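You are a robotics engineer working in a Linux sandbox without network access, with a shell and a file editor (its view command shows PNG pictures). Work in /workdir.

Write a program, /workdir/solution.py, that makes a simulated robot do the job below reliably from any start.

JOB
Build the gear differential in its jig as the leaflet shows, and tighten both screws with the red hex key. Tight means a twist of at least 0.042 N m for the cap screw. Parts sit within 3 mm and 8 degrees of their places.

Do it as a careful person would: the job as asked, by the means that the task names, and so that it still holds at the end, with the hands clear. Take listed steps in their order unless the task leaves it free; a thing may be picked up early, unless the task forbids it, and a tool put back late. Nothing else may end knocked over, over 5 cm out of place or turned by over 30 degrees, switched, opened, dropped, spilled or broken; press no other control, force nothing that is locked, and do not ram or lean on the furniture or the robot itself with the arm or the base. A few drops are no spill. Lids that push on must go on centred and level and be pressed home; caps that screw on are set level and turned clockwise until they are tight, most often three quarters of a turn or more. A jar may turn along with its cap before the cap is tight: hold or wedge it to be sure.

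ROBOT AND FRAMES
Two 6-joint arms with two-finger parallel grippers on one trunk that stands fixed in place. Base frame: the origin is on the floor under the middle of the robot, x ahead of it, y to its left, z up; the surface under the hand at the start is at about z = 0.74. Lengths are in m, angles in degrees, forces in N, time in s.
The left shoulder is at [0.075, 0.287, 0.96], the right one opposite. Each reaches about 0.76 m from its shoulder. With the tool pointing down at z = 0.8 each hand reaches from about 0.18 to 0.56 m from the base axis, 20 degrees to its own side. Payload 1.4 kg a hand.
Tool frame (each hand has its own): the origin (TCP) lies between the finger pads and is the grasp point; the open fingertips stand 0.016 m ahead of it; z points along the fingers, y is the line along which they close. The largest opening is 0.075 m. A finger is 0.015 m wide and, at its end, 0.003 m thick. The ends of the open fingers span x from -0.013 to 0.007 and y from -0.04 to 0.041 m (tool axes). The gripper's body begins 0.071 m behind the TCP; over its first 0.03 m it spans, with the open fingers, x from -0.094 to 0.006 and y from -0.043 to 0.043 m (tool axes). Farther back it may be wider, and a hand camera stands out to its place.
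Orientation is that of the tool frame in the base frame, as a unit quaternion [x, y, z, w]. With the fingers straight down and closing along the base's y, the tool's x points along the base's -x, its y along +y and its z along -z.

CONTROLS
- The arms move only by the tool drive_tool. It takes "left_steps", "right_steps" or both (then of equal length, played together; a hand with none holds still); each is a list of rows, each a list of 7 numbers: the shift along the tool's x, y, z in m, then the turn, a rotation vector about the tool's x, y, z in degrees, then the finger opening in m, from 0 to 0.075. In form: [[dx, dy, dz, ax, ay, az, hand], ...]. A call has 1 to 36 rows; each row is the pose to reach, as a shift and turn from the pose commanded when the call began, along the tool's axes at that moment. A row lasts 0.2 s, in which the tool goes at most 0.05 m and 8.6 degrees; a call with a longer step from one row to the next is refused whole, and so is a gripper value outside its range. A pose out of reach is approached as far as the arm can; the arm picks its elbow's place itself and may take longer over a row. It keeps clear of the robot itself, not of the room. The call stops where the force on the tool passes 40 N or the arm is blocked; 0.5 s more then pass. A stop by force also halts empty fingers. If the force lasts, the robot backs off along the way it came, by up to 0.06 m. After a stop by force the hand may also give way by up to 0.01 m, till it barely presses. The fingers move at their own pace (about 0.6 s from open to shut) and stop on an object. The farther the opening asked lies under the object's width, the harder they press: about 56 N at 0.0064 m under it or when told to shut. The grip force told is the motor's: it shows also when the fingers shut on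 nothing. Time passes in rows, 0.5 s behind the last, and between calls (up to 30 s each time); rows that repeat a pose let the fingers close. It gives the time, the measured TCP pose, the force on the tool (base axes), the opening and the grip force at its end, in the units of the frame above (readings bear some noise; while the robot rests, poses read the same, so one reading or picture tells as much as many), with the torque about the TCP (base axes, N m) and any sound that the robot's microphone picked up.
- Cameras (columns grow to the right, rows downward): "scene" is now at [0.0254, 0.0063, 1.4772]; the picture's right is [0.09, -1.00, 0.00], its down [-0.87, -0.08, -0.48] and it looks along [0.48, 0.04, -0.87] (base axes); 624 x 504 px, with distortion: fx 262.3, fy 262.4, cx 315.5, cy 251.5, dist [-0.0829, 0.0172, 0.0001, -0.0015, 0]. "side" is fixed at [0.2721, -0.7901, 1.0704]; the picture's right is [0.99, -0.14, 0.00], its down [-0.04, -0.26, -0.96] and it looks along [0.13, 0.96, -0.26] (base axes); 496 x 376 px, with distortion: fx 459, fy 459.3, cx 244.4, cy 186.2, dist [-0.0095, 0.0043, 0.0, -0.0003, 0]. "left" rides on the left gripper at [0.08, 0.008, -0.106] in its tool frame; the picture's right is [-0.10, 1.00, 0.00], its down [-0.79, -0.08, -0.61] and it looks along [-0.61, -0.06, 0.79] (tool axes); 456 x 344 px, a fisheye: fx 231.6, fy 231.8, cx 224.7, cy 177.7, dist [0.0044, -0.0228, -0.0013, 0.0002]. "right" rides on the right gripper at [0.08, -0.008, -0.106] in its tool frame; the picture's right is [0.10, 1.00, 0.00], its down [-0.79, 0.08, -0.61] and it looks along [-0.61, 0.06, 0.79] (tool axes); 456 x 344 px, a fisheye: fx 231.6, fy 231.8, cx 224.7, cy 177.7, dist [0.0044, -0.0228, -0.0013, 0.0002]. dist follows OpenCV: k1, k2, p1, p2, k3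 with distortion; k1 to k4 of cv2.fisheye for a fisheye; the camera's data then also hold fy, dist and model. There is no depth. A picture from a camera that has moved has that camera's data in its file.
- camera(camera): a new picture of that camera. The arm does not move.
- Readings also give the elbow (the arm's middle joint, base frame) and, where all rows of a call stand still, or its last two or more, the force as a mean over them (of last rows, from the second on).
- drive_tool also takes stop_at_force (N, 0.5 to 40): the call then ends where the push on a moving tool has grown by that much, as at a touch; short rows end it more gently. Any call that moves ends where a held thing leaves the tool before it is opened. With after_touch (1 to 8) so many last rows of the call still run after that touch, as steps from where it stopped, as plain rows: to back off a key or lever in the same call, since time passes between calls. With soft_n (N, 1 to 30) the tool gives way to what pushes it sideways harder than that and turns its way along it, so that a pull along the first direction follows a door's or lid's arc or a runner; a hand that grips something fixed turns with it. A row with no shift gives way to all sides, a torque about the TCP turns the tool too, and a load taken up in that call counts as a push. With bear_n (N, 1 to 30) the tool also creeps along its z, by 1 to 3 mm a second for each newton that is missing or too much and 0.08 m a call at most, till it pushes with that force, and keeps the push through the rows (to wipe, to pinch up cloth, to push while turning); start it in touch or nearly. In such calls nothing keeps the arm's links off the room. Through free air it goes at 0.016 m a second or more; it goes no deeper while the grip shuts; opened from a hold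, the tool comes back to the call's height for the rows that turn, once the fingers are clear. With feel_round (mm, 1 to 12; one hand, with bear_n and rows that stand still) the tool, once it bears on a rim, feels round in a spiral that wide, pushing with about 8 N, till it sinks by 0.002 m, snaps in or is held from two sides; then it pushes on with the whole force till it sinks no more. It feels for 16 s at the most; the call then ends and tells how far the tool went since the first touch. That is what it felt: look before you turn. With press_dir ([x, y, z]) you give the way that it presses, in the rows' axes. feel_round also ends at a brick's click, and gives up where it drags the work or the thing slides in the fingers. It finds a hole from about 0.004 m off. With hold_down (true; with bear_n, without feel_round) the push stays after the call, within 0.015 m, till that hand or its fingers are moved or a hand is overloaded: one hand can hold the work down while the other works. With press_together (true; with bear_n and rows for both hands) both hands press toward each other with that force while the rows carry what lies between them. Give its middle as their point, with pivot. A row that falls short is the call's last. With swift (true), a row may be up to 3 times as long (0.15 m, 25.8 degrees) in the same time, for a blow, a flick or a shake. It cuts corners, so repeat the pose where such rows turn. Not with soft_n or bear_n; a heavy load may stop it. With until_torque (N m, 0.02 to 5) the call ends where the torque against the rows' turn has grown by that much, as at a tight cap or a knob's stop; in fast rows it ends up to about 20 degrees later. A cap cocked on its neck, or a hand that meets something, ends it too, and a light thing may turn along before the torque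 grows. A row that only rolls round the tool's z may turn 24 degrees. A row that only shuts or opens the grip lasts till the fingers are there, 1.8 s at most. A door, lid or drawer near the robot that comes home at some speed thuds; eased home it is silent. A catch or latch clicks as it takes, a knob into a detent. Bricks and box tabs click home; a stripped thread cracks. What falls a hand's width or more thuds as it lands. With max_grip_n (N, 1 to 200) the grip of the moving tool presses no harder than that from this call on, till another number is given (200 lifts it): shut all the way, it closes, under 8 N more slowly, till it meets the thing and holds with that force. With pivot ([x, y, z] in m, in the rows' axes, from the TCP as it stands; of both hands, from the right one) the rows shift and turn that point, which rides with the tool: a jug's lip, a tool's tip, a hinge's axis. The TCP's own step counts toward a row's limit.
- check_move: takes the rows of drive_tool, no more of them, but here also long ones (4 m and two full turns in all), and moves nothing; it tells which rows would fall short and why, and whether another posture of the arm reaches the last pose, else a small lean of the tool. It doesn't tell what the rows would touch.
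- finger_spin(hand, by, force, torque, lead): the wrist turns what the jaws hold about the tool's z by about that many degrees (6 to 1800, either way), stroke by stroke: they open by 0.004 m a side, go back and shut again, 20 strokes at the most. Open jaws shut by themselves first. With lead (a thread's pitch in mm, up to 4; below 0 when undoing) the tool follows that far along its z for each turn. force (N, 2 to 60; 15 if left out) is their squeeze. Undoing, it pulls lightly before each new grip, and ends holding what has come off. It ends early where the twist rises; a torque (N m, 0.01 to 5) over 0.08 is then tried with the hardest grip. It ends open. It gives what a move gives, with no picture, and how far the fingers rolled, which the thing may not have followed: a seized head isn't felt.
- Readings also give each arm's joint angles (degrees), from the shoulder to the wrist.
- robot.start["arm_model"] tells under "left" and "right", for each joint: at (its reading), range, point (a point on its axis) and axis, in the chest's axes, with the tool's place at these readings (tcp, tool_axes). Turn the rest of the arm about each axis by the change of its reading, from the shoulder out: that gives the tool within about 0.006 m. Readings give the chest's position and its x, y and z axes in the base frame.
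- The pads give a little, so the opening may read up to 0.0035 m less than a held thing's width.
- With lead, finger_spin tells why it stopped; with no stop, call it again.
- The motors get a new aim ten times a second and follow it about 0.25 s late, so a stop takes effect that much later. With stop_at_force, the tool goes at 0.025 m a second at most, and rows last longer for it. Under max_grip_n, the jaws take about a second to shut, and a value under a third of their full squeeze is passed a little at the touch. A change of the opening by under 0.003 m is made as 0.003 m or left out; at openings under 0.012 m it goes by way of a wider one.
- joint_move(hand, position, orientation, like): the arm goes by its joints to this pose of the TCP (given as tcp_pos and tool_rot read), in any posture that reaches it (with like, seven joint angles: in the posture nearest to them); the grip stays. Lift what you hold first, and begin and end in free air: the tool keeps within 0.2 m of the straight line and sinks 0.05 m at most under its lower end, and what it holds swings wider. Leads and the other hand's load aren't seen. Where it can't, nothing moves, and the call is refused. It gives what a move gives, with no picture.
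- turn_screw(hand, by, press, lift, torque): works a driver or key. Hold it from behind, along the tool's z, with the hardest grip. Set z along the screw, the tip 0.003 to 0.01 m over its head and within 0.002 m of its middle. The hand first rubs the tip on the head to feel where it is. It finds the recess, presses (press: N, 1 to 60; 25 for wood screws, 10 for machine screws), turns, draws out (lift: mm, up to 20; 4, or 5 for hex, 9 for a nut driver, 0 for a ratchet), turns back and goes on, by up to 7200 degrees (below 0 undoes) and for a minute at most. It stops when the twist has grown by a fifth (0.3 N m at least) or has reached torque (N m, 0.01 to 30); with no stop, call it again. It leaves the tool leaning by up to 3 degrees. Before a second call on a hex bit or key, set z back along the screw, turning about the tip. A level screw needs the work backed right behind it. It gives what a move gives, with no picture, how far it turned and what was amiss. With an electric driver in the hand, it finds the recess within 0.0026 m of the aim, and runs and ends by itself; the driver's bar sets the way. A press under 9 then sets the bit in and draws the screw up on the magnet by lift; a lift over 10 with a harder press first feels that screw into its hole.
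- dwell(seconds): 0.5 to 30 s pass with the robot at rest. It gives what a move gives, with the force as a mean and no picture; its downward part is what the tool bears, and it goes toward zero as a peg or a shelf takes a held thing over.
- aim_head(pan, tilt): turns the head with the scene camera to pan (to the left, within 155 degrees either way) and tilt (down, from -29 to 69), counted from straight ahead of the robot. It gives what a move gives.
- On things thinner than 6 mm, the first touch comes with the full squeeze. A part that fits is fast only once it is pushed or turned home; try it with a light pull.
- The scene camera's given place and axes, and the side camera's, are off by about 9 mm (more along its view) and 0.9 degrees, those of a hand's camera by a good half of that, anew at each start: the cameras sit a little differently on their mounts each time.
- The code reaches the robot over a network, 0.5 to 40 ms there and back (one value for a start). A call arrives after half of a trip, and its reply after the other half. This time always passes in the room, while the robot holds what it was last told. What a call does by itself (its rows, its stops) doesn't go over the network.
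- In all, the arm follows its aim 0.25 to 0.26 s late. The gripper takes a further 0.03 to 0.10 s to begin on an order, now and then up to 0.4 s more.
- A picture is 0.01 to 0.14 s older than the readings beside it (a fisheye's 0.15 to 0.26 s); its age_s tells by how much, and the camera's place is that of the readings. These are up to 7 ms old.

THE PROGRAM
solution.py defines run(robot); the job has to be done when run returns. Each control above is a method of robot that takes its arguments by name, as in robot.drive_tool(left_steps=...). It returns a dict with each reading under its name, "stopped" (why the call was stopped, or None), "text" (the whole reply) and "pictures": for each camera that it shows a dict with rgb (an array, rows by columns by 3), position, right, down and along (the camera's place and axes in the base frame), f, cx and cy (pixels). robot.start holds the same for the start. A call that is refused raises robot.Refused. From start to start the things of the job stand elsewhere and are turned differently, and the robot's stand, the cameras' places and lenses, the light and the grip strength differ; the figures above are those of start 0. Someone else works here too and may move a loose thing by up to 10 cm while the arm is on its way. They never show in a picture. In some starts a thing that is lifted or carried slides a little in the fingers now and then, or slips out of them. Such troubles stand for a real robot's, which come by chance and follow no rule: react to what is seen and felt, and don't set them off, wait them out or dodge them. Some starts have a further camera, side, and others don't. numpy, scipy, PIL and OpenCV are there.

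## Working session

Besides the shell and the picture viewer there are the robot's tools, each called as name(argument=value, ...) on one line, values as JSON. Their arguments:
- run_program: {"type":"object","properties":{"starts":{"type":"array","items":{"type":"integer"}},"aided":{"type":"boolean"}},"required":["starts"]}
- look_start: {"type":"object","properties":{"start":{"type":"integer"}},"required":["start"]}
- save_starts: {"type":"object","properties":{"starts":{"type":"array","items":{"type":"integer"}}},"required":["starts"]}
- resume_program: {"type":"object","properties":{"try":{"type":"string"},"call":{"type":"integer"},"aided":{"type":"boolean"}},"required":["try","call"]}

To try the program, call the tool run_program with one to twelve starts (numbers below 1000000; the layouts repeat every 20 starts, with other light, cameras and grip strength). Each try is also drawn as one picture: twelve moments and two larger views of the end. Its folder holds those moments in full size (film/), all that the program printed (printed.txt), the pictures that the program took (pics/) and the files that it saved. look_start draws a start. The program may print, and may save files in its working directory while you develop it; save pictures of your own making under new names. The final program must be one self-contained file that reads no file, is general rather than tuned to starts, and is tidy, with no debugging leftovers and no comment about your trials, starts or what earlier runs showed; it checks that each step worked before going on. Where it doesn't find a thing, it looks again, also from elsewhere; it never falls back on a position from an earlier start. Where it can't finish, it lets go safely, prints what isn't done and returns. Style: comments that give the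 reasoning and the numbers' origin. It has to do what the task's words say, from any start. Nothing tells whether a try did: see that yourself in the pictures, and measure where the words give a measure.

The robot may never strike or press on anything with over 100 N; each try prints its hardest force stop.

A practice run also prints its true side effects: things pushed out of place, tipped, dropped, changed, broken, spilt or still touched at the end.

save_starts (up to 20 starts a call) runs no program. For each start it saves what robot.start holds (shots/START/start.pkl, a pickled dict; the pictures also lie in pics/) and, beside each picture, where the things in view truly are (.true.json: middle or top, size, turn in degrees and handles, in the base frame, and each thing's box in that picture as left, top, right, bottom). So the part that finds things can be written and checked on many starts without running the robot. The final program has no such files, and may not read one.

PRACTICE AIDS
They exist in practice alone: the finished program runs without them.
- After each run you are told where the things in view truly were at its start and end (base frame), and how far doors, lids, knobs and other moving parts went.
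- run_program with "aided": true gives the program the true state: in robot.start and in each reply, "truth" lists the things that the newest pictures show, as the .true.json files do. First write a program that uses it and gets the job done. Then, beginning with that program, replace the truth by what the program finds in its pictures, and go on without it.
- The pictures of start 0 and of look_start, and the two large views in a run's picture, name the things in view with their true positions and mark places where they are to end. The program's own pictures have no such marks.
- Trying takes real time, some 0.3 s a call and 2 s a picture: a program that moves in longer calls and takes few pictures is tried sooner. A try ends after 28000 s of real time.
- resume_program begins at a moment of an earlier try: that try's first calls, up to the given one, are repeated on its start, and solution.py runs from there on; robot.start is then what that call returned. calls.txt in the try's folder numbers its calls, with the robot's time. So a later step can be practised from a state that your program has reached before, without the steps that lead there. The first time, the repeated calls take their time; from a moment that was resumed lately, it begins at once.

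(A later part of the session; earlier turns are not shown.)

```bash
cd /workdir && cat src/k_fit.py src/l_key.py
```

```text
# ---------------------------------------------------------------------------- putting parts in

class Fit:
    """How a part sits on its base and gets there, in mm.

    `at` is its frame in the base's, `folds` the number of turns about its axis that are as good. It begins to
    engage at each of the `heights` over its seat, and is let go at `drop`, where the fingers would meet the case.
    `twist` (degrees) is how far it is wiggled if it does not go in, `push` (N) how hard it is pressed home.
    """

    def __init__(self, base, at, folds, heights, drop=0, twist=0, push=0):
        self.base, self.at, self.folds, self.twist, self.push = base, at, folds, twist * RAD, push
        self.heights, self.drop = np.array(heights) * MM, drop * MM


ROUND = 24  # folds that stand for any turn
FITS = {"case": Fit("jig", spot(0, 0, 28.5, 90), 2, [14.3], twist=5),
        "lower sun": Fit("case", spot(0, 0, -10.3), ROUND, [29.8], 24),
        "cross": Fit("case", spot(0, 0, 31.5, 45), 4, [8.8], 5.8, 5),
        "upper sun": Fit("case", spot(0, 0, 73.3) @ frame(R=rx(math.pi)), ROUND, [3], 1.5),
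        "gasket": Fit("case", spot(0, 0, 38.3), 4, [5.7], 3),
        "ring": Fit("case", spot(0, 0, 39.8), 4, [33.5, 4.2], twist=4),
        "first screw": Fit("ring", spot(PITCH / MM, 0, -2.3), ROUND, [9.5]),
        "second screw": Fit("ring", spot(PITCH / MM, 0, -2.3, 180), ROUND, [9.5]),
        "bearing": Fit("ring", spot(0, 0, 9.9), ROUND, [11.1], push=20),
        "cup": Fit("ring", spot(0, 0, 21.2), ROUND, [12.3], twist=35, push=15)}
GAP = 2.5 * MM  # a part is lined up this far over where it engages; heights are known to about a millimetre
# Where a part is offered, against the aim, while it does not go in: holes take it from about 0.5 mm off.
OFFERS = [np.zeros(3)] * 2 + [rz((a + 40 * r) * RAD) @ X * r * MM for r in (0.7, 1.4) for a in (0, 180, 60, 240, 120, 300)]


class Fitter(Handler):
    """Puts the parts in, and checks each."""

    def __init__(self, robot):
        super().__init__(robot)
        self.fits, self.done = dict(FITS), []

    def seat(self, name, fold=0):
        """A part's place on its base as that is known now. The base stands level."""
        fit, base = self.fits[name], self.things[self.fits[name].base]
        T = frame(base.centre(), rz(heading(base.T))) @ frame(-base.shape.mid)
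        return T @ fit.at @ frame(R=rz(2 * math.pi * fold / fit.folds))

    def headroom(self, name):
        """The height over its seat at which a part passes 15 mm over all that is built there."""
        seat = self.seat(name)
        top = max([TABLE] + [apply(t.T, t.shape.skin)[:, 2].max() for t in self.things.values()
                             if t.name in self.done and norm((t.centre() - seat[:3, 3])[:2]) < 0.06])
        return 0.015 + max(self.fits[name].heights[0] + GAP, top - lowest(self.things[name].at(seat)))

    def unsettle(self):
        """Allows for the case's play in the jig, a millimetre and two or three degrees, after it was touched."""
        for name in self.firm[len(MARKS):]:
            self.world.loosen(self.things[name], spread([0.5, 0.5, 0.05], [0.05, 0.05, 0.8]))

    def line_up(self, hand, goal, foot, allow, height=GAP):
        """Brings the tool to `height` over the pose goal(), on the arc along which touch_down will take it there.

        `foot` is the point of the held thing that has to be exact.
        """
        thing = self.world.held(hand)
        for _ in range(2):
            self.watch(hand)
            if hand.unsure:
                self.observe(hand, apply(thing.T, foot))
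            point = apply(goal() @ self.load(hand)[1], foot)
            way = hand.downward(point)
            hand.settle(lifted(goal(), way * height / way[2]), point + way * height / way[2], allow)

    def enter(self, hand, name, fold, height, floor):
        """Gets the held part started where it engages, at `height` over its seat, and takes it down to `floor`."""
        thing, fit = self.things[name], self.fits[name]
        foot = Z * (thing.shape.lo if thing.T[2, 2] > 0 else thing.shape.hi)
        allow = np.r_[0.3 * MM, 0.3 * MM, MM, RAD, RAD, (0.7 if 1 < fit.folds < ROUND else 3) * RAD]

        def goal(up):
            return lifted(self.seat(name, fold) @ inv(self.load(hand)[1]), offer + up * Z)

        def over():
            return thing.T[2, 3] - self.seat(name)[2, 3]

        for count, offer in enumerate(OFFERS):
            hand.slide(goal(height + GAP + 0.002), 0.008, count == 0)
            hand.unsure |= count in (1, 8)
            self.line_up(hand, lambda: goal(height), foot, allow)
            print("   hover", count, (gap(thing.T, self.seat(name, fold)) * SC).round(1), end="")  #dev
            hand.touch_down(apply(thing.T, foot), over() - height + 0.0015, 1.5)
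            print(" touch", (gap(thing.T, self.seat(name, fold)) * SC).round(1), end="")  #dev
            hand.slide(goal(floor - 0.001), 0.003, False)
            print(" down", (gap(thing.T, self.seat(name, fold)) * SC).round(1), hand.force)  #dev
            for angles in np.array_split(np.r_[0:1:7j, 1:-1:13j, -1:0:7j] * fit.twist, 4) if fit.twist else ():
                if over() > floor + 0.0018:
                    hand.press_round(goal(floor), apply(thing.T, foot), angles, 3)
                    print("   twist", (gap(thing.T, self.seat(name, fold)) * SC).round(1), hand.force)  #dev
            self.unsettle()
            if over() < floor + 0.0018:
                return
        hand.withdraw(lifted(hand.tool(), 0.01))
        raise Trouble(f"the {name} does not go in")

    def insert(self, hand, name, fold):
        thing, fit = self.things[name], self.fits[name]
        self.travel(hand, lifted(self.seat(name, fold) @ inv(self.load(hand)[1]), self.headroom(name)))
        self.watch(hand, True)
        for height in fit.heights:
            self.enter(hand, name, fold, height, max(fit.drop, height - 0.006))
        # Folds are alike, so the part's axes are now counted like its base's; a round part keeps its own.
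        seat = self.seat(name)
        seat = turned(seat, seat[:3, 3], (heading(thing.T) - heading(seat)) * (fit.folds == ROUND))
        if fit.heights[-1] - 0.006 > fit.drop:
            hand.slide(lifted(hand.tool(), (seat - thing.T)[:3, 3] + (fit.drop - 0.001) * Z), 0.004, False)
        print("   home", (gap(thing.T, seat) * SC).round(1), hand.force)  #dev
        if fit.push:
            hand.touch_down(thing.centre(), 0, fit.push)
            print("   pushed", (gap(thing.T, seat) * SC).round(1), hand.force)  #dev
            hand.touch_down(thing.centre(), 0, 0)
        self.unsettle()
        self.let_go(hand, seat, spread([0.6, 0.6, 0.3], [0.3, 0.3, 1.5]), max(0.03, self.headroom(name) - fit.drop))

    def inspect(self, hand, name):
        """Looks from two sides at a part that has been put in, and raises Trouble if it is seen to be amiss."""
        thing, seat = self.things[name], self.seat(name)
        point, slope = thing.centre(), 20 if name == "lower sun" else 40
        views = sum((self.behold(hand, point, bearing(hand, point) + turn, slope, 0.18, thing) for turn in (-45, 45)), [])
        scene, best = [t for t in self.things.values() if t is not thing], (0, None, None)
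        for up in np.r_[0, 0.004:self.fits[name].heights[0] + GAP:0.005]:
            trial = thing.at(lifted(thing.T, up))
            score, cov = fit_thing(trial, views, scene, spread([1.5, 1.5, 2], [5, 5, 3]))
            print("   inspect %.0f: %.2f" % (up * 1e3, score), (gap(trial.T, thing.T) * SC).round(1))  #dev
            best = max(best, (score + 0.05 * (up == 0), trial, cov), key=lambda fit: fit[0])
            if best[0] > 0.5:
                break
        score, trial, cov = best
        dev_thing(self, name, "placed")  #dev
        if score < 0.3:
            # It can't be made out here; unless it turns up on the table, the fingers' word has to do.
            try:
                self.hunt(name)
            except Trouble:
                self.world.put(thing, spread(0.6, 1))
                return
            raise Trouble(f"the {name} has fallen off")
        off = trial.centre() - apply(seat, thing.shape.mid)
        if abs(off[2]) > 0.0024 or norm(off[:2]) > 0.0035 or HOLDS[name].tilt(trial.T) > 8:
            self.world.put(trial, cov + spread(0.5, 1))
            raise Trouble(f"the {name} does not sit right")

    def fetch(self, name):
        """Takes a part so that it can be put in. Returns the hand and the fold of the seat.

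        A part that lies awkwardly is first stood up on a free spot, unless it would hardly stay standing.
        """
        fit, hold = self.fits[name], HOLDS[name]
        for rounds_left in (3, 2, 1, 0):
            thing = self.study(name)
            seats = [lifted(self.seat(name, fold), fit.drop) for fold in range(fit.folds)]
            plan = self.plan(thing, self.placing(seats, self.headroom(name) - fit.drop))
            awkward = plan is None or hold.sway and hold.tilt(thing.T) > 15 and abs(plan.grip[2, 2]) < math.cos(27 * RAD)
            detour = self.plan(thing, self.resting(thing)) if awkward and rounds_left and name != "key" else None
            if detour:
                self.take(thing, detour)
                self.set_down(detour.hand, detour.place)
                self.tried.pop()
            elif plan:
                self.take(thing, plan)
                return plan.hand, [seat is plan.place for seat in seats].index(True)
            else:
                break
        raise Trouble(f"no grip on the {name}")

    def put_in(self, name):
        hand, fold = self.fetch(name)
        self.insert(hand, name, fold)
        self.inspect(hand, name)
        if name in ("case", "ring"):
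            self.firm.append(name)


# ---------------------------------------------------------------------------- tightening, and the whole job

SCREWS = ("first screw", "second screw")
SCREW_RUN = 4.5 * MM  # from the start of its thread to tight
THREAD = 0.7 * MM / (2 * math.pi)  # advance per radian
SOCKET = 2.7 * MM  # how deep the key sinks into a head
SIXTH = 60 * RAD  # the key fits again after this turn
# The wrist gives by a degree for each 0.175 N m, and that lag is read more surely than the torque. This much of
# it, twice running, is three times the twist that is asked for and far less than the thread bears.
TIGHT = 0.8 * RAD


class Builder(Fitter):
    """Tightens the screws with the key, and runs the job."""

    def head(self, name):
        """The top of a screw that stands on the start of its thread."""
        return apply(self.seat(name), SHAPES["screw"].hi * Z)

    def sweep(self, hand, grip, name, careful=False):
        """The longest run of headings, as (low, high), over which a hand can hold the key on a screw."""
        key, top, fine = self.things["key"], self.head(name), []
        for angle in np.arange(0, 360, 5) * RAD:
            low, high = (hand.joints_for(frame(top + up * Z, rz(angle)) @ grip, 4 * RAD) for up in (-0.008, 0.008))
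            fine.append(low is not None and high is not None and abs(low[4]) < 60 * RAD and (
                not careful or self.room(hand, low, None, (key, inv(grip)), (name, "ring", "case", "gasket"), 0.007) > 0.005))
        length, last = max((len(list(itertools.takewhile(bool, (fine * 2)[i:i + 72]))), i) for i in range(72))
        return last * 5 * RAD, (last + length - 1) * 5 * RAD

    def fetch_key(self):
        """Takes the key with the lean that gives the longest strokes on both screws. Returns the hand."""
        key, rated = self.study("key"), {}
        if "key" not in self.fits:
            board = self.things["flange board"]
            self.fits["key"] = Fit(board.name, spot(*KEY_TUBE, 7.9) @ frame(R=rz(heading(key.T) - heading(board.T))), 1, [35.5], 10)
        if key.T[2, 2] < 0.7:
            self.put_in("key")
            key = self.study("key")
        home = lifted(self.seat("key"), self.fits["key"].drop)

        def uses(hand, grip):
            way = hand, *grip[2, :3].round(3)
            if way not in rated:
                sixths = [(high - low - 4 * RAD) // SIXTH for low, high in (self.sweep(hand, grip, name) for name in SCREWS)]
                rated[way] = sum(2.5 / n for n in sixths) if min(sixths) > 0 else math.inf
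            cost = rated[way] + self.strain(hand, home @ grip, lifted(home @ grip, 0.045))
            return [(cost, home)] * int(cost < math.inf)

        plan = self.plan(key, uses)
        if plan is None:
            raise Trouble("no grip on the key reaches the screws")
        self.take(key, plan)
        return plan.hand

    def key_hand(self):
        return self.world.grips["key"][0] if "key" in self.world.grips else None

    def tighten(self, name):
        """Runs a screw down with strokes of the key, lifting it and turning back between them, until it is tight."""
        hand = self.key_hand() or self.fetch_key()
        key, screw, top = self.things["key"], self.things[name], self.head(name)
        low, high = self.sweep(hand, inv(self.load(hand)[1]), name, True)
        if high - low < SIXTH:
            raise Trouble(f"there is no room to turn the {name}")
        print("sweep", name, hand.name, round(low / RAD), round(high / RAD))  #dev
        aim, phase, misses, strained, lags, total = apply(screw.T, SHAPES["screw"].hi * Z), high, 0, 0, [], 0
        allow = np.r_[0.25 * MM, 0.25 * MM, 0.7 * MM, RAD, RAD, 2.5 * RAD]

        def pose(angle, point):
            return frame(point, rz(angle)) @ inv(self.load(hand)[1])

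        self.park(self.other(hand))
        self.travel(hand, pose((low + high) / 2, top + 0.035 * Z) if hand.joints_for(pose((low + high) / 2, top + 0.035 * Z)) is not None
                    else pose((low + high) / 2, top + 0.008 * Z))
        self.watch(hand)
        hand.slide(pose((low + high) / 2, top + 0.008 * Z), 0.01)
        self.observe(hand, top + 0.03 * Z)
        angle = (low + high) / 2
        for count in range(150):  #dev
            start, offer = high - (high - phase) % SIXTH, aim + OFFERS[max(0, misses - 2) % len(OFFERS)]
            hand.glide(hand.follow(pose(a, offer + 0.006 * Z) for a in np.linspace(angle, start, 30)), 0.04)
            hand.unsure |= misses % 8 == 7
            self.line_up(hand, lambda: pose(start, offer), np.zeros(3), allow, 1.5 * MM)
            print(" stroke %d miss %d start %.0f" % (count, misses, start / RAD), "aim", ((aim - self.head(name)) * 1e3).round(1), "hover", ((key.T[:3, 3] - offer) * 1e3).round(1), end="")  #dev
            hand.touch_down(key.T[:3, 3], key.T[2, 3] - aim[2], 3)
            print(" touch", ((key.T[:3, 3] - offer) * 1e3).round(1))  #dev
            angle, step, inside, fresh = start, 20 * RAD, False, []
            while angle > low + RAD and strained < 2:
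                step = min(step, angle - low)
                hand.press_round(pose(0, offer - MM * Z), offer - MM * Z, np.linspace(angle, angle - step, 2 + int(step / (6.7 * RAD))), 5 if inside else 3)
                angle -= step
                off, lag = key.T[:3, 3] - offer, wrap(heading(key.T) - angle)
                inside = off[2] < -0.6 * SOCKET and norm(off[:2]) < 2.5 * MM
                usual = [old for a, old in lags if abs(a - angle) < 15 * RAD]
                excess = lag - (min(np.median(usual), RAD) if len(usual) > 2 else 0.3 * RAD)
                fresh += [(angle, lag)] * int(inside)
                strained = strained + 1 if excess > TIGHT and inside else 0
                total += step * inside
                aim = aim - THREAD * step * inside * Z
                print("    %4.0f" % (angle / RAD), (off * 1e3).round(1), "lag %.2f ex %.2f" % (lag / RAD, excess / RAD), "in" * int(inside), "total %.0f" % (total / RAD), hand.force, hand.torque)  #dev
                step = (40 if inside and excess < TIGHT / 2 else 20) * RAD
                if not inside and norm(off[:2]) > 1.8 * MM:
                    break
            lags += fresh
            # The twist is taken off before the key is drawn, or it would lift the case with it.
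            angle = heading(key.T) + round((angle - heading(key.T)) / (2 * math.pi)) * 2 * math.pi
            phase = angle + (8 * RAD if strained else RAD) if inside else angle - 20 * RAD
            hand.press_round(pose(0, key.T[:3, 3]), key.T[:3, 3], np.linspace(angle, angle + 2.5 * RAD, 2), 0)
            self.unsettle()
            if inside:
                self.watch(hand)
                dev_screw(self, name)  #dev
                aim = np.r_[key.T[:2, 3], (aim[2] + key.T[2, 3] + SOCKET) / 2]
                screw.T = lifted(screw.T, aim - apply(screw.T, SHAPES["screw"].hi * Z))
            misses = 0 if inside else misses + 1
            for _ in range(3):
                if key.T[2, 3] < aim[2] + 0.0035:
                    hand.slide(lifted(hand.tool(), aim[2] + 0.006 - key.T[2, 3]), 0.004, False)
            if strained >= 2:
                hand.withdraw(lifted(hand.tool(), 0.03))
                return
            if misses > 24 or total > 2.5 * SCREW_RUN / THREAD:
                break
        raise Trouble(f"the {name} does not get tight")

    def return_key(self):
        hand = self.key_hand()
        if hand:
            self.insert(hand, "key", 0)
            self.inspect(hand, "key")
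        else:
            self.put_in("key")

    def recover(self):
        """After a mishap: forgets what is lost, gets the hands clear, and puts down what is held but the key."""
        for hand in self.hands:
            thing = self.world.held(hand)
            if thing and not hand.hold.has(hand.opening):
                self.last_seen[thing.name] = thing.centre()
                self.world.forget(thing.name)
                hand.grip(hand.hold.eased)
            if not hand.exact:
                hand.resync()
            if hand.tool()[2, 3] < 0.93:
                hand.withdraw(lifted(hand.tool(), 0.04) if self.world.held(hand) else backed(hand.tool(), 0.04))
        self.unsettle()
        for hand in self.hands:
            if self.world.held(hand) and hand is not self.key_hand():
                self.put_aside(hand)

    def attempt(self, step, *arguments):
        self.tried = []
        for count in range(5):
            try:
                if count:
                    self.recover()
                return step(*arguments)
            except Trouble as trouble:
                print(f"{trouble}; trying again")
        raise Trouble("five attempts failed")

    def build(self):
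        if self.table is None:
            self.take_stock()
            dev_mark(self, "stock")  #dev
        names = list(FITS)
        steps = ([(name, self.put_in, name) for name in names[:8]] + [(name + " tight", self.tighten, name) for name in SCREWS]
                 + [("key back", self.return_key)] + [(name, self.put_in, name) for name in names[8:]])
        for title, *step in steps:
            if title not in self.done:
                self.attempt(*step)
                self.done.append(title)
                dev_mark(self, title)  #dev
        for hand in self.hands:
            self.park(hand)


def run(robot):
    builder = Builder(robot)
    try:
        builder.build()
    except Trouble as trouble:
        print(f"Not done: {trouble}")
```

```bash
cd /workdir && cat src/j_handle.py src/dev.py
```

```text
# ---------------------------------------------------------------------------- taking parts

class Hold:
    """A way to hold a part: the point between the pads (mm along its axis), the width there, and how far the
    fingertips reach past that point; the squeeze, and the closing directions that work (degrees).

    Let go on the table within `sway` degrees of upright the part rights itself; it lies at a tilt of `lying`.
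    """

    def __init__(self, height, width, past, sway=0, lying=90, force=200, turns=range(0, 360, 15), flip=False):
        self.point, self.width, self.past = height * MM * Z, width * MM, past * MM
        self.sway, self.lying, self.force, self.turns = sway, lying, force, turns
        self.upright = rx(math.pi) if flip else np.eye(3)
        self.eased = max(self.width + 0.006, 0.014)  # the opening that lets go; under 12 mm the jaws swing wider

    def grip(self, turn, lean, depth=1.0, side=0.0):
        """The tool in the part's frame; `depth` scales the reach past the point, `side` (mm) moves it off the middle."""
        R = self.upright @ pointing([0, 0, 0], turn, lean)[:3, :3]
        return frame(self.point, R) @ frame([side * MM, 0, depth * self.past - 0.016])

    def tilt(self, R):
        """By how many degrees a part turned by R is off upright."""
        return math.acos(np.clip(R[2, :3] @ self.upright[:, 2], -1, 1)) / RAD

    def has(self, opening):
        """Whether the jaws' reading fits this part; the pads give by up to 2 mm."""
        return -0.003 < opening - self.width < 0.0015


HOLDS = {"case": Hold(31, 54, 8, 8), "lower sun": Hold(32, 28, 4.5, 0, 72),
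         "cross": Hold(4.7, 27.8, 2.2, 25, turns=range(0, 360, 90)), "upper sun": Hold(9, 8, 8, 15, 108, flip=True),
         "gasket": Hold(0.75, 54.2, 2.5, 25, force=6), "ring": Hold(16.5, 19.4, 5, 20),
         "first screw": Hold(16, 6.6, 3, 0, 84), "second screw": Hold(16, 6.6, 3, 0, 84),
         "key": Hold(86, 13.2, 20, turns=(0, 180)), "bearing": Hold(4.5, 31.8, 3.5, 25), "cup": Hold(12, 16, 6, 15)}
FALLEN_KEY = Hold(86, 54.5, 5, turns=(90, 270))  # lying flat, only the ends of its handle are free

# Where the full hold has no room, shallower ones and ones by a fingertip's corner may do: depth, side and cost.
VARIANTS = ((1, 0, 0), (0.6, 0, 0.8), (0.6, -3, 1.1), (0.6, 3, 1.1), (0.3, 0, 1.7), (0.3, -3.5, 2), (0.3, 3.5, 2))
LEANS = [*range(-130, -50, 10), *range(-50, 51, 5), *range(60, 131, 10)]

# `grip` is the tool in the part's frame, `opening` the jaws' on the way there, `place` where the part is to go.
Plan = collections.namedtuple("Plan", "cost hand hold grip opening place")


def backed(T, by):
    """The tool's pose T drawn back half upward and half along itself, square to the closing line."""
    way = Z - T[:3, 2]
    return lifted(T, by * unit(way - (way @ T[:3, 1]) * T[:3, 1]))


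def likelier(view, old, new, scene):
    """Whether a picture's colours side with a thing's new pose wherever the old one would look different."""
    px = view.project(np.concatenate([apply(t.T, t.shape.skin) for t in (old, new)]))
    px = np.stack(np.meshgrid(*np.linspace(px.min(0), px.max(0), 70).T), -1).reshape(-1, 2)
    px, rest = px[view.usable(px)], [t for t in scene if t.name != old.name]
    a, b = (trace([t] + rest, view.T[:3, 3], view.rays(px))[1] for t in (old, new))
    differ = norm(a - b, axis=1) > 60
    if differ.sum() < 40:
        return False
    seen = view.sample(px[differ])
    likelier.last = differ.sum(), (norm(seen - b[differ], axis=1) < norm(seen - a[differ], axis=1)).mean()  #dev
    return (norm(seen - b[differ], axis=1) < norm(seen - a[differ], axis=1)).mean() > 0.55


def slid(view, thing, tool, scene):
    """The pose and its covariance if a picture shows that a thing has slid between the pads, else None."""
    axes, before = np.kron(np.eye(2), tool[:3, :3]), agreement([Edges(view, thing, scene)])
    for size in (1, 2.5) if before < 0.3 else (1,):
        trial = thing.at(thing.T)
        slip = axes @ spread([1.5 * size, 0.3, 2 * size], [1, 5 * size, 1]) @ axes.T + spread([0, 0, 2 * size], 0)
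        after, cov = fit_thing(trial, [view], scene, slip)
        likelier.last = None  #dev
        sure = after > max(0.35, before + 0.15) and likelier(view, thing, trial, scene)
        if after > before + 0.1 or before < 0.3: print("   watch %.2f %.2f" % (before, after), (gap(trial.T, thing.T) * SC).round(1), likelier.last, "SLIP" * bool(sure))  #dev
        if sure:
            return trial.T, cov
    return None


class Handler(Stock):
    """Plans grips, picks parts up with them, and puts them down."""

    def __init__(self, robot):
        super().__init__(robot)
        self.homes, self.tried = {}, []

    def strain(self, hand, T, *more):
        """How awkward a working pose is for the arm, from 0; infinite if it or one of `more` is out of reach."""
        q = hand.joints_for(T, 5 * RAD)
        if q is None or any(hand.joints_for(pose, 4 * RAD) is None for pose in more):
            return math.inf
        spare = np.minimum(q - hand.chain.lo, hand.chain.hi - q)
        spare[0], spare[2] = spare[0] + 10 * RAD, q[2] - hand.chain.crank - 15 * RAD
        return (np.maximum(0, 1 - spare / (25 * RAD)) ** 2).sum() + 0.1 * abs(q[5]) + 0.3 * abs(q[4])

    def crowding(self, hand, T, fingers, name):
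        """How close a working pose comes to other things than the named one, from 0 to 2.3; infinite if it touches."""
        q = hand.joints_for(T, 2 * RAD)
        room = -1 if q is None else self.room(hand, q, fingers, None, (name, "left", "right"), far=0.009)
        return 1.5 * (math.exp(-room / 0.0025) + math.exp(-room / 0.0007)) if room > 0.0003 else math.inf

    def plan(self, thing, uses):
        """The cheapest Plan for taking a thing, or None.

        `uses(hand, grip)` lists what the job can do with a grip, each as its cost and the thing's pose at its place.
        Reach is quickly checked and room slowly, so room is checked in the order of the other costs.
        """
        hold = FALLEN_KEY if thing.name == "key" and thing.T[2, 2] < 0.7 else HOLDS[thing.name]
        options, best, least = [], None, 2.0
        for hand, lean, turn in itertools.product(self.hands, LEANS, hold.turns):
            grip = hold.grip(turn, lean)
            T = thing.T @ grip
            if T[2, 2] < -0.4 and abs(T[2, 1]) < 0.62:
                cost = self.strain(hand, T, backed(T, 0.05), lifted(T, 0.04)) + abs(lean) / 25 + 2 * (1 + T[2, 2])
                # A way that was tried before has failed, so one at least 25 degrees from it is preferred.
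                cost += sum(1.5 for who, R in self.tried if who is hand and (R * T[:3, :3]).sum() > 2.8)
                options += [(cost + more + variant[2], hand, (turn, lean, *variant[:2]), place)
                            for more, place in (uses(hand, grip) if cost < math.inf else ()) for variant in VARIANTS]
        openings = {min(0.075, max(0.014, hold.width + gap)): cost for gap, cost in ((0.016, 0), (0.009, 0.3))}
        swept = {opening: finger_shape(hold.width, opening) for opening in [*openings, hold.eased]}
        loose, takes, leaves = finger_shape(hold.width + 0.003), {}, {}

        def taking(hand, T):
            fingers, palm, _ = hand.body(T, loose)
            if apart(fingers, thing, 0.002) > 0.0001 and apart(palm, thing, 0.005) > 0.004:
                for opening, cost in openings.items():
                    cost += self.crowding(hand, T, swept[opening], thing.name)
                    if cost < math.inf and self.crowding(hand, backed(T, 0.016), swept[opening], thing.name) < math.inf:
                        yield cost, opening

        for cost, hand, way, place in sorted(options, key=lambda option: option[0]):
            if best and cost + 0.6 * least > best.cost:
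                break
            grip = hold.grip(*way)
            if (hand, way) not in takes:
                takes[hand, way] = min(taking(hand, thing.T @ grip), default=(math.inf, None))
            tight, opening = takes[hand, way]
            if opening:
                key = hand, *(place @ grip).round(4).ravel()
                if key not in leaves:
                    leaves[key] = self.crowding(hand, place @ grip, swept[hold.eased], thing.name)
                tight += leaves[key]
                least = min(least, tight)
                if cost + tight < (best.cost if best else math.inf):
                    best = Plan(cost + tight, hand, hold, grip, opening, place)
        return best

    def placing(self, places, rise):
        """The `uses` for `plan` when a thing is to come down from `rise` above to any of some poses."""
        rated = {}

        def uses(hand, grip):
            for place in places:
                T = place @ grip
                key = hand, *T.round(4).ravel()
                if key not in rated:
                    rated[key] = self.strain(hand, T, lifted(T, rise))
                if rated[key] < math.inf:
                    yield rated[key], place
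        return uses

    def free_spots(self, name):
        """Two bare places on the table, as far from other things as may be, that both hands reach well."""
        xy = np.stack(np.meshgrid(np.arange(0.22, 0.52, 0.02), np.arange(-0.16, 0.17, 0.02)), -1).reshape(-1, 2)
        xy = xy[within(self.table, xy, 0.05)]
        pts = np.c_[xy, np.full(len(xy), TABLE + 0.005)]
        clear = np.min([norm(xy[:, None] - apply(t.T, t.shape.skin[::3])[:, :2], axis=2).min(1)
                        for t in [*self.things.values(), *self.walls] if t.name != name], 0)
        clear[np.min([self.things[mark].distance(pts) for mark in MARKS], 0) < 0] = 0
        cost = 6 * np.exp(-clear / 0.035) + [sum(min(1.5, self.strain(
            hand, pointing(p + 0.04 * Z, bearing(hand, p)))) for hand in self.hands) for p in pts]
        first = pts[cost.argmin()]
        return first, pts[(cost + 9 * (norm(pts - first, axis=1) < 0.09)).argmin()]

    def resting(self, thing, most=4):
        """The `uses` for `plan` when a thing is to be put on a free spot: upright if that can be done, else lying."""
        hold, spots, rated = HOLDS[thing.name], self.free_spots(thing.name), {}

        def rest(spot, roll, pitch, grip):
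            T = pointing(spot, roll, pitch) @ inv(grip)
            return lifted(T, np.r_[(spot - thing.at(T).centre())[:2], TABLE - lowest(thing.at(T))])

        def ways(hand, grip):
            for pitch in range(-60, 61, 5):
                tilt = hold.tilt(pointing(Z, 0, pitch) @ inv(grip))
                cost = tilt / 25 + 3 * (hold.sway == 0) if tilt < hold.sway + 2.6 else 5 if abs(tilt - hold.lying) < 8 else None
                for i, roll in itertools.product(range(2), range(0, 360, 20)) if cost is not None else ():
                    T = rest(spots[i], roll, pitch, grip) @ grip
                    yield cost + i + 2 * (1 + T[2, 2]) + self.strain(hand, T, lifted(T, 0.04), backed(T, 0.04)), i, roll, pitch

        def uses(hand, grip):
            key = hand, *(grip[2, :3]).round(3)
            if key not in rated:
                # The best way of each quarter turn, as the room may rule some out.
                found = sorted(way for way in ways(hand, grip) if way[0] < math.inf)
                rated[key] = sorted({(way[1], way[2] // 40): way for way in found[::-1]}.values())[:most]
            return [(cost, rest(spots[i], roll, pitch, grip)) for cost, i, roll, pitch in rated[key]]
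        return uses

    def confirm(self, hand, thing):
        score = self.look(hand, thing).scores[thing.name]
        if score is not None and score < 0.13:
            raise Trouble(f"the {thing.name} is no longer where it was")

    def take(self, thing, plan):
        """Picks a thing up and lifts it clear of whatever it stood in."""
        _, hand, hold, grip, opening, _ = plan
        dev_plan(thing, plan)  #dev
        allow, near = np.r_[0.7 * MM, 0.7 * MM, 1.0 * MM, [1.5 * RAD] * 3], min(hold.past, 0.01) + 0.014
        self.park(self.other(hand))
        hand.jaws, hand.hold = opening, hold
        self.tried.append((hand, (thing.T @ grip)[:3, :3]))
        self.travel(hand, backed(thing.T @ grip, 0.045))
        self.confirm(hand, thing)
        hand.slide(backed(thing.T @ grip, near))
        self.confirm(hand, thing)
        hand.settle(backed(thing.T @ grip, near), thing.centre(), allow * [2, 2, 4, 1, 1, 1], 3)
        hand.slide(backed(thing.T @ grip, 0.002), 0.008)
        for _ in range(2):
            self.look(hand, thing)
            hand.settle(thing.T @ grip, apply(thing.T, hold.point), allow)
        hand.grip(0, hold.force)
        print("gripped", hand.opening, (gap(hand.tool(), thing.T @ grip) * SC).round(1))  #dev
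        self.homes[thing.name], self.sightings[thing.name] = thing.T.copy(), []
        for board in MARKS[1:]:
            self.world.loosen(self.things[board], spread([0.2, 0.2, 0], [0, 0, 0.1]))
        if not hold.has(hand.opening):
            hand.grip(opening)
            self.world.loosen(thing, spread(1.5, 3))
            raise Trouble(f"the grip on the {thing.name} failed")

        # The pads centre the part and square it; a round one keeps its turn about its own axis.
        held = inv(hand.tool()) @ thing.T
        point, axis, turn = apply(held, hold.point), held[:3, 2], np.cross(held[:3, :3] @ grip[:3, 1], Y)
        turn -= (turn @ axis) * axis * (len(hold.turns) > 4)
        thing.T = hand.tool() @ frame(point * [1, 0, 1], rot(turn)) @ frame(-point) @ held
        axes = np.kron(np.eye(2), hand.tool()[:3, :3])
        self.world.put(thing, axes @ spread([0.4, 0.5, 0.4], [1.5, 1, 1.5]) @ axes.T, hand)
        self.look(hand, thing)
        hand.withdraw(lifted(hand.tool(), 0.048 if thing.name == "key" else 0.035))
        self.watch(hand, True)
        print("in hand", hand.opening, (gap(inv(hand.tool()) @ thing.T @ grip, np.eye(4)) * SC).round(1))  #dev

    def watch(self, hand, measure=False):
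        """Looks, and checks in that picture that the held part has not slid in the fingers.

        The hand's camera always sees the part from the same side, so its errors would add up from picture to
        picture; the part is measured anew only where it has plainly moved, or if that is asked for.
        """
        thing = self.world.held(hand)
        if not hand.hold.has(hand.opening):
            raise Trouble(f"the {thing.name} has slipped out")
        view = self.look(hand)
        moved = slid(view, thing, hand.tool(), self.world.scene(hand))
        if moved:
            thing.T, hand.unsure = moved[0], True
            self.world.put(thing, moved[1] + spread(0.2, 0.5), hand)
        elif measure:
            self.world.measure(hand, view, thing, PRESENT)
        view.cache = {}

    def observe(self, hand, point):
        """Has the other hand look at the held part near `point`; the holding hand's camera can't tell its distance."""
        thing, other = self.world.held(hand), self.other(hand)
        self.watch(hand)
        ray, cov = unit(thing.centre() - (hand.tool() @ hand.eye())[:3, 3]), spread(0.4, [1, 1, 0.5])
        cov[:3, :3] += np.outer(ray, ray) * (2 * MM) ** 2
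        self.world.loosen(thing, cov)
        before = self.world.grips[thing.name][1]  #dev
        for turn in (0, -35, 35):
            views = self.behold(other, point, bearing(other, point) + turn, 55, 0.2, thing)
            if views and (views[0].scores[thing.name] or 0) > 0.35:
                break
        self.watch(hand, True)
        print("   observed", (gap(thing.T, hand.tool() @ before) * SC).round(1), "at point", ((apply(thing.T @ inv(hand.tool() @ before), point) - point) * 1e3).round(1))  #dev
        self.park(other)
        hand.unsure = False

    def let_go(self, hand, T, cov, rise=0.04):
        """Opens the fingers, takes the part to be at T from now on, and draws the hand up."""
        thing = self.world.held(hand)
        hand.grip(hand.hold.eased)
        thing.T, hand.unsure = T.copy(), False
        self.world.put(thing, cov)
        self.last_seen[thing.name] = thing.centre()
        hand.withdraw(backed(hand.tool(), rise))

    def set_down(self, hand, T):
        """Stands the held thing down at T, on the table or a board."""
        thing = self.world.held(hand)

        def goal(up):
            return lifted(T @ inv(self.world.grips[thing.name][1]), up)

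        self.travel(hand, goal(0.035))
        self.watch(hand)
        hand.slide(goal(0.005), 0.01)
        self.watch(hand)
        hand.settle(goal(0.003), T[:3, 3], np.r_[3 * MM, 3 * MM, 1.5 * MM, [1.5 * RAD] * 3], 4)
        hand.touch_down(thing.centre(), lowest(thing) - lowest(thing.at(T)) + 0.001, 1)
        print("   set down", (gap(thing.T, T) * SC).round(1))  #dev
        self.let_go(hand, thing.T, spread(2, 5))

    def put_aside(self, hand):
        """Puts the held thing on a free spot, or failing that where it was taken from."""
        thing, grip = self.world.held(hand), inv(self.load(hand)[1])
        fingers = finger_shape(hand.hold.width, hand.hold.eased)
        rests = [(cost + self.crowding(hand, T @ grip, fingers, thing.name), T) for cost, T in self.resting(thing, 12)(hand, grip)]
        self.set_down(hand, min(rests + [(20, self.homes[thing.name])], key=lambda rest: rest[0])[1])
import pickle as _pk, time as _tm, os as _os, io as _io
np.set_printoptions(precision=3,suppress=True,linewidth=170)
SC=np.array([1e3,1e3,1e3,57.3,57.3,57.3])
_out=None
def print(*a,**k):
    global _out
    import builtins,sys
    if __name__=='lib' or __name__=='__main__' and 'robot_link' not in sys.argv[0]: return builtins.print(*a,**k)
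    if _out is None: _out=open('out.txt','w')
    builtins.print(*a,file=_out,flush=True)
class Rec:
    """dev only: logs calls"""
    def __init__(s,robot):
        s.r=robot;s.start=robot.start;s.Refused=robot.Refused;s.f=open('log.pkl','wb');s.n=0;s.tag=None;s.truth={};s.t=0
        s.put('start',{},robot.start)
    def put(s,name,k,r):
        r=dict(r);s.t=r.get('t',s.t)
        if r.get('truth'):
            s.last_truth=r['truth']
            for n in {t['name'] for t in r['truth']}:
                new=[t for t in r['truth'] if t['name']==n]
                old=[o for o in s.truth.get(n,[]) if all(norm(np.array(o['centre'])-t['centre'])>.006 for t in new)]
                s.truth[n]=(new+old)[:2 if n in('sun gear','cap screw') else 1]
        if r.get('pictures'): r['pictures']={c:{**p,'rgb':cv2.imencode('.png',p['rgb'])[1]} for c,p in r['pictures'].items() if c=='scene' or name=='start'}
        _pk.dump((name,k,r,s.tag),s.f);s.f.flush()
    def __getattr__(s,name):
        def f(**k):
            try: r=getattr(s.r,name)(**k)
            except s.Refused as e:
                print('REFUSED',name,e);raise
            s.n+=1;s.put(name,k,r)
            if name in('finger_spin','turn_screw') or r.get('stopped') or 'bear_n' in k or 'sound' in r.get('text','') or 'out of reach' in r.get('text',''):
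                print('  [%d %s] %s | %s'%(s.n,name,(r.get('stopped') or '')[:110],' ; '.join(l for l in r['text'].split('\n') if not l.startswith(('left_','right_','chest','head pan','stopped','t:','truth')))[:200]))
            return r
        return f
def load_log(d):
    L=[];f=open(d+'/log.pkl','rb')
    while True:
        try: e=_pk.load(f)
        except EOFError: break
        for p in (e[2].get('pictures') or {}).values(): p['rgb']=cv2.imdecode(p['rgb'],1)
        L.append(e)
    return L
def rpose(r,h): return frame(r[h+'_tcp_pos'],Rotation.from_quat(r[h+'_tool_rot']).as_matrix())
def down(p,yaw=0,pitch=0,side=0): return frame(p,rz(yaw*RAD)@rx(side*RAD)@ry((180-pitch)*RAD))
class _P(_pk.Pickler):
    def persistent_id(s,o):
        if isinstance(o,type) and globals().get(o.__name__) is o and o.__module__ not in('builtins',) and not o.__module__.startswith(('scipy','numpy')): return 'c:'+o.__name__
        if isinstance(o,Rec): return 'robot'
        if isinstance(o,Shape):
            for k,v in SHAPES.items():
                if v is o: return 's:'+k
    def reducer_override(s,o):
        if type(o).__name__ in globals() and globals()[type(o).__name__] is type(o) and hasattr(o,'__dict__') and not type(o).__module__.startswith(('scipy','numpy')):
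            d=dict(o.__dict__)
            if 'cache' in d: d['cache']={}
            return (_blank_proxy,(type(o),),d)
        return NotImplemented
import copyreg as _cr
_blank_proxy=object.__new__
def dev_dump(o,f): _P(open(f,'wb')).dump(o)
def dev_load(f,robot=None):
    class U(_pk.Unpickler):
        def persistent_load(s,p): return robot if p=='robot' else SHAPES[p[2:]] if p[0]=='s' else globals()[p[2:]]
    return U(open(f,'rb')).load()
_t0=_tm.time()
def dev_mark(cell,name):
    cell.ncalls=cell.robot.n;cell.seen_truth=cell.robot.truth
    dev_dump(cell,'cp_%s.pkl'%name.replace(' ','_'))
    import resource
    print('=== CHECKPOINT',name,'call',cell.robot.n,'t',cell.robot.t,'real %.0f cpu %.0f MB %d'%(_tm.time()-_t0,_tm.process_time(),resource.getrusage(0).ru_maxrss/1024))
def dev_resume(robot,run,name):
    c=dev_load('/workdir/runs/%s/cp_%s.pkl'%(run,name.replace(' ','_')),robot);robot.n=c.ncalls;robot.truth=c.seen_truth
    return c
def dev_look(cell,hand,view,wanted):
    n=cell.robot.n;o=[]
    for k,v in view.scores.items():
        if v is None: continue
        f=view.last[k];o.append('%s %.2f'%(k,v)+(' %s v%.1f m%.0f'%((f[0]*SC).round(1),f[1],f[2]) if any(t.name==k for t in wanted) or f[2]>25 else ''))
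    print(' look',n,hand.name,'|'.join(o),'' if view.steady else 'UNSTEADY')
    _os.makedirs('v',exist_ok=True);held=cell.world.held(hand)
    dev_dump((view,[t.at(t.T.copy()) for t in cell.things.values()],[t.name for t in wanted]+([held.name] if held else []),hand.tool()),'v/%04d.pkl'%n)
TRUE_NAME={'key':'red hex key','case':'differential case','gasket':'gasket','bearing':'hub bearing','ring':'ring gear','cross':'planet cross','sun':'sun gear','cup':'drive cup','screw':'cap screw'}
def dev_off(cell):
    j=cell.robot.truth.get('differential jig');J=cell.things['jig'].T
    if not j: return np.eye(4)
    return frame([*j[0]['centre'][:2],TABLE],rz((j[0]['yaw']+90)*RAD))@inv(J)
def dev_thing(cell,name,tag):
    t=cell.things[name];T=dev_off(cell)@t.T;c=apply(T,t.shape.mid);ts=cell.robot.truth.get(TRUE_NAME[KIND[name]],[])
    o='  THING %s %s %s tilt %.0f yaw %.0f'%(name,tag,(c*1e3).round(1),math.acos(np.clip(T[2,2],-1,1))/RAD,math.atan2(T[1,0],T[0,0])/RAD)
    if ts:
        u=min(ts,key=lambda u:norm(u['centre']-c));d=(u['centre']-c)*1e3
        o+=' | truth %s tilt %d yaw %d'%(d.round(1),u['tilt'],u['yaw'])+' BAD'*int(norm(d)>3.5 or abs(u['tilt']-math.acos(np.clip(T[2,2],-1,1))/RAD)>6)
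    print(o)
def dev_plan(thing,found):
    cost,hand,hold,grip,opening,place=found
    print("plan",thing.name,hand.name,round(cost,2),(hand.joints_for(thing.T@grip,0)/RAD).round(0),(hand.joints_for(place@grip,0)/RAD).round(0),round(opening,3),"lean %.0f"%(math.acos(min(1,abs(grip[2,2])))/RAD),(apply(inv(grip),hold.point)*1e3).round(1),'to',(place[:3,3]*1e3).round(),'tilt %.0f'%hold.tilt(place))
def dev_screw(cell,name):
    p=cell.head(name);o=[t for t in getattr(cell.robot,'last_truth',[]) if t['name']=='red hex key' or t['name']=='cap screw' and norm(np.array(t['centre'][:2])-apply(dev_off(cell),p)[:2])<.01]
    if o: print('    truth',[(t['name'][:3],t['centre'][2],t['yaw'],t['tilt']) for t in o])
```

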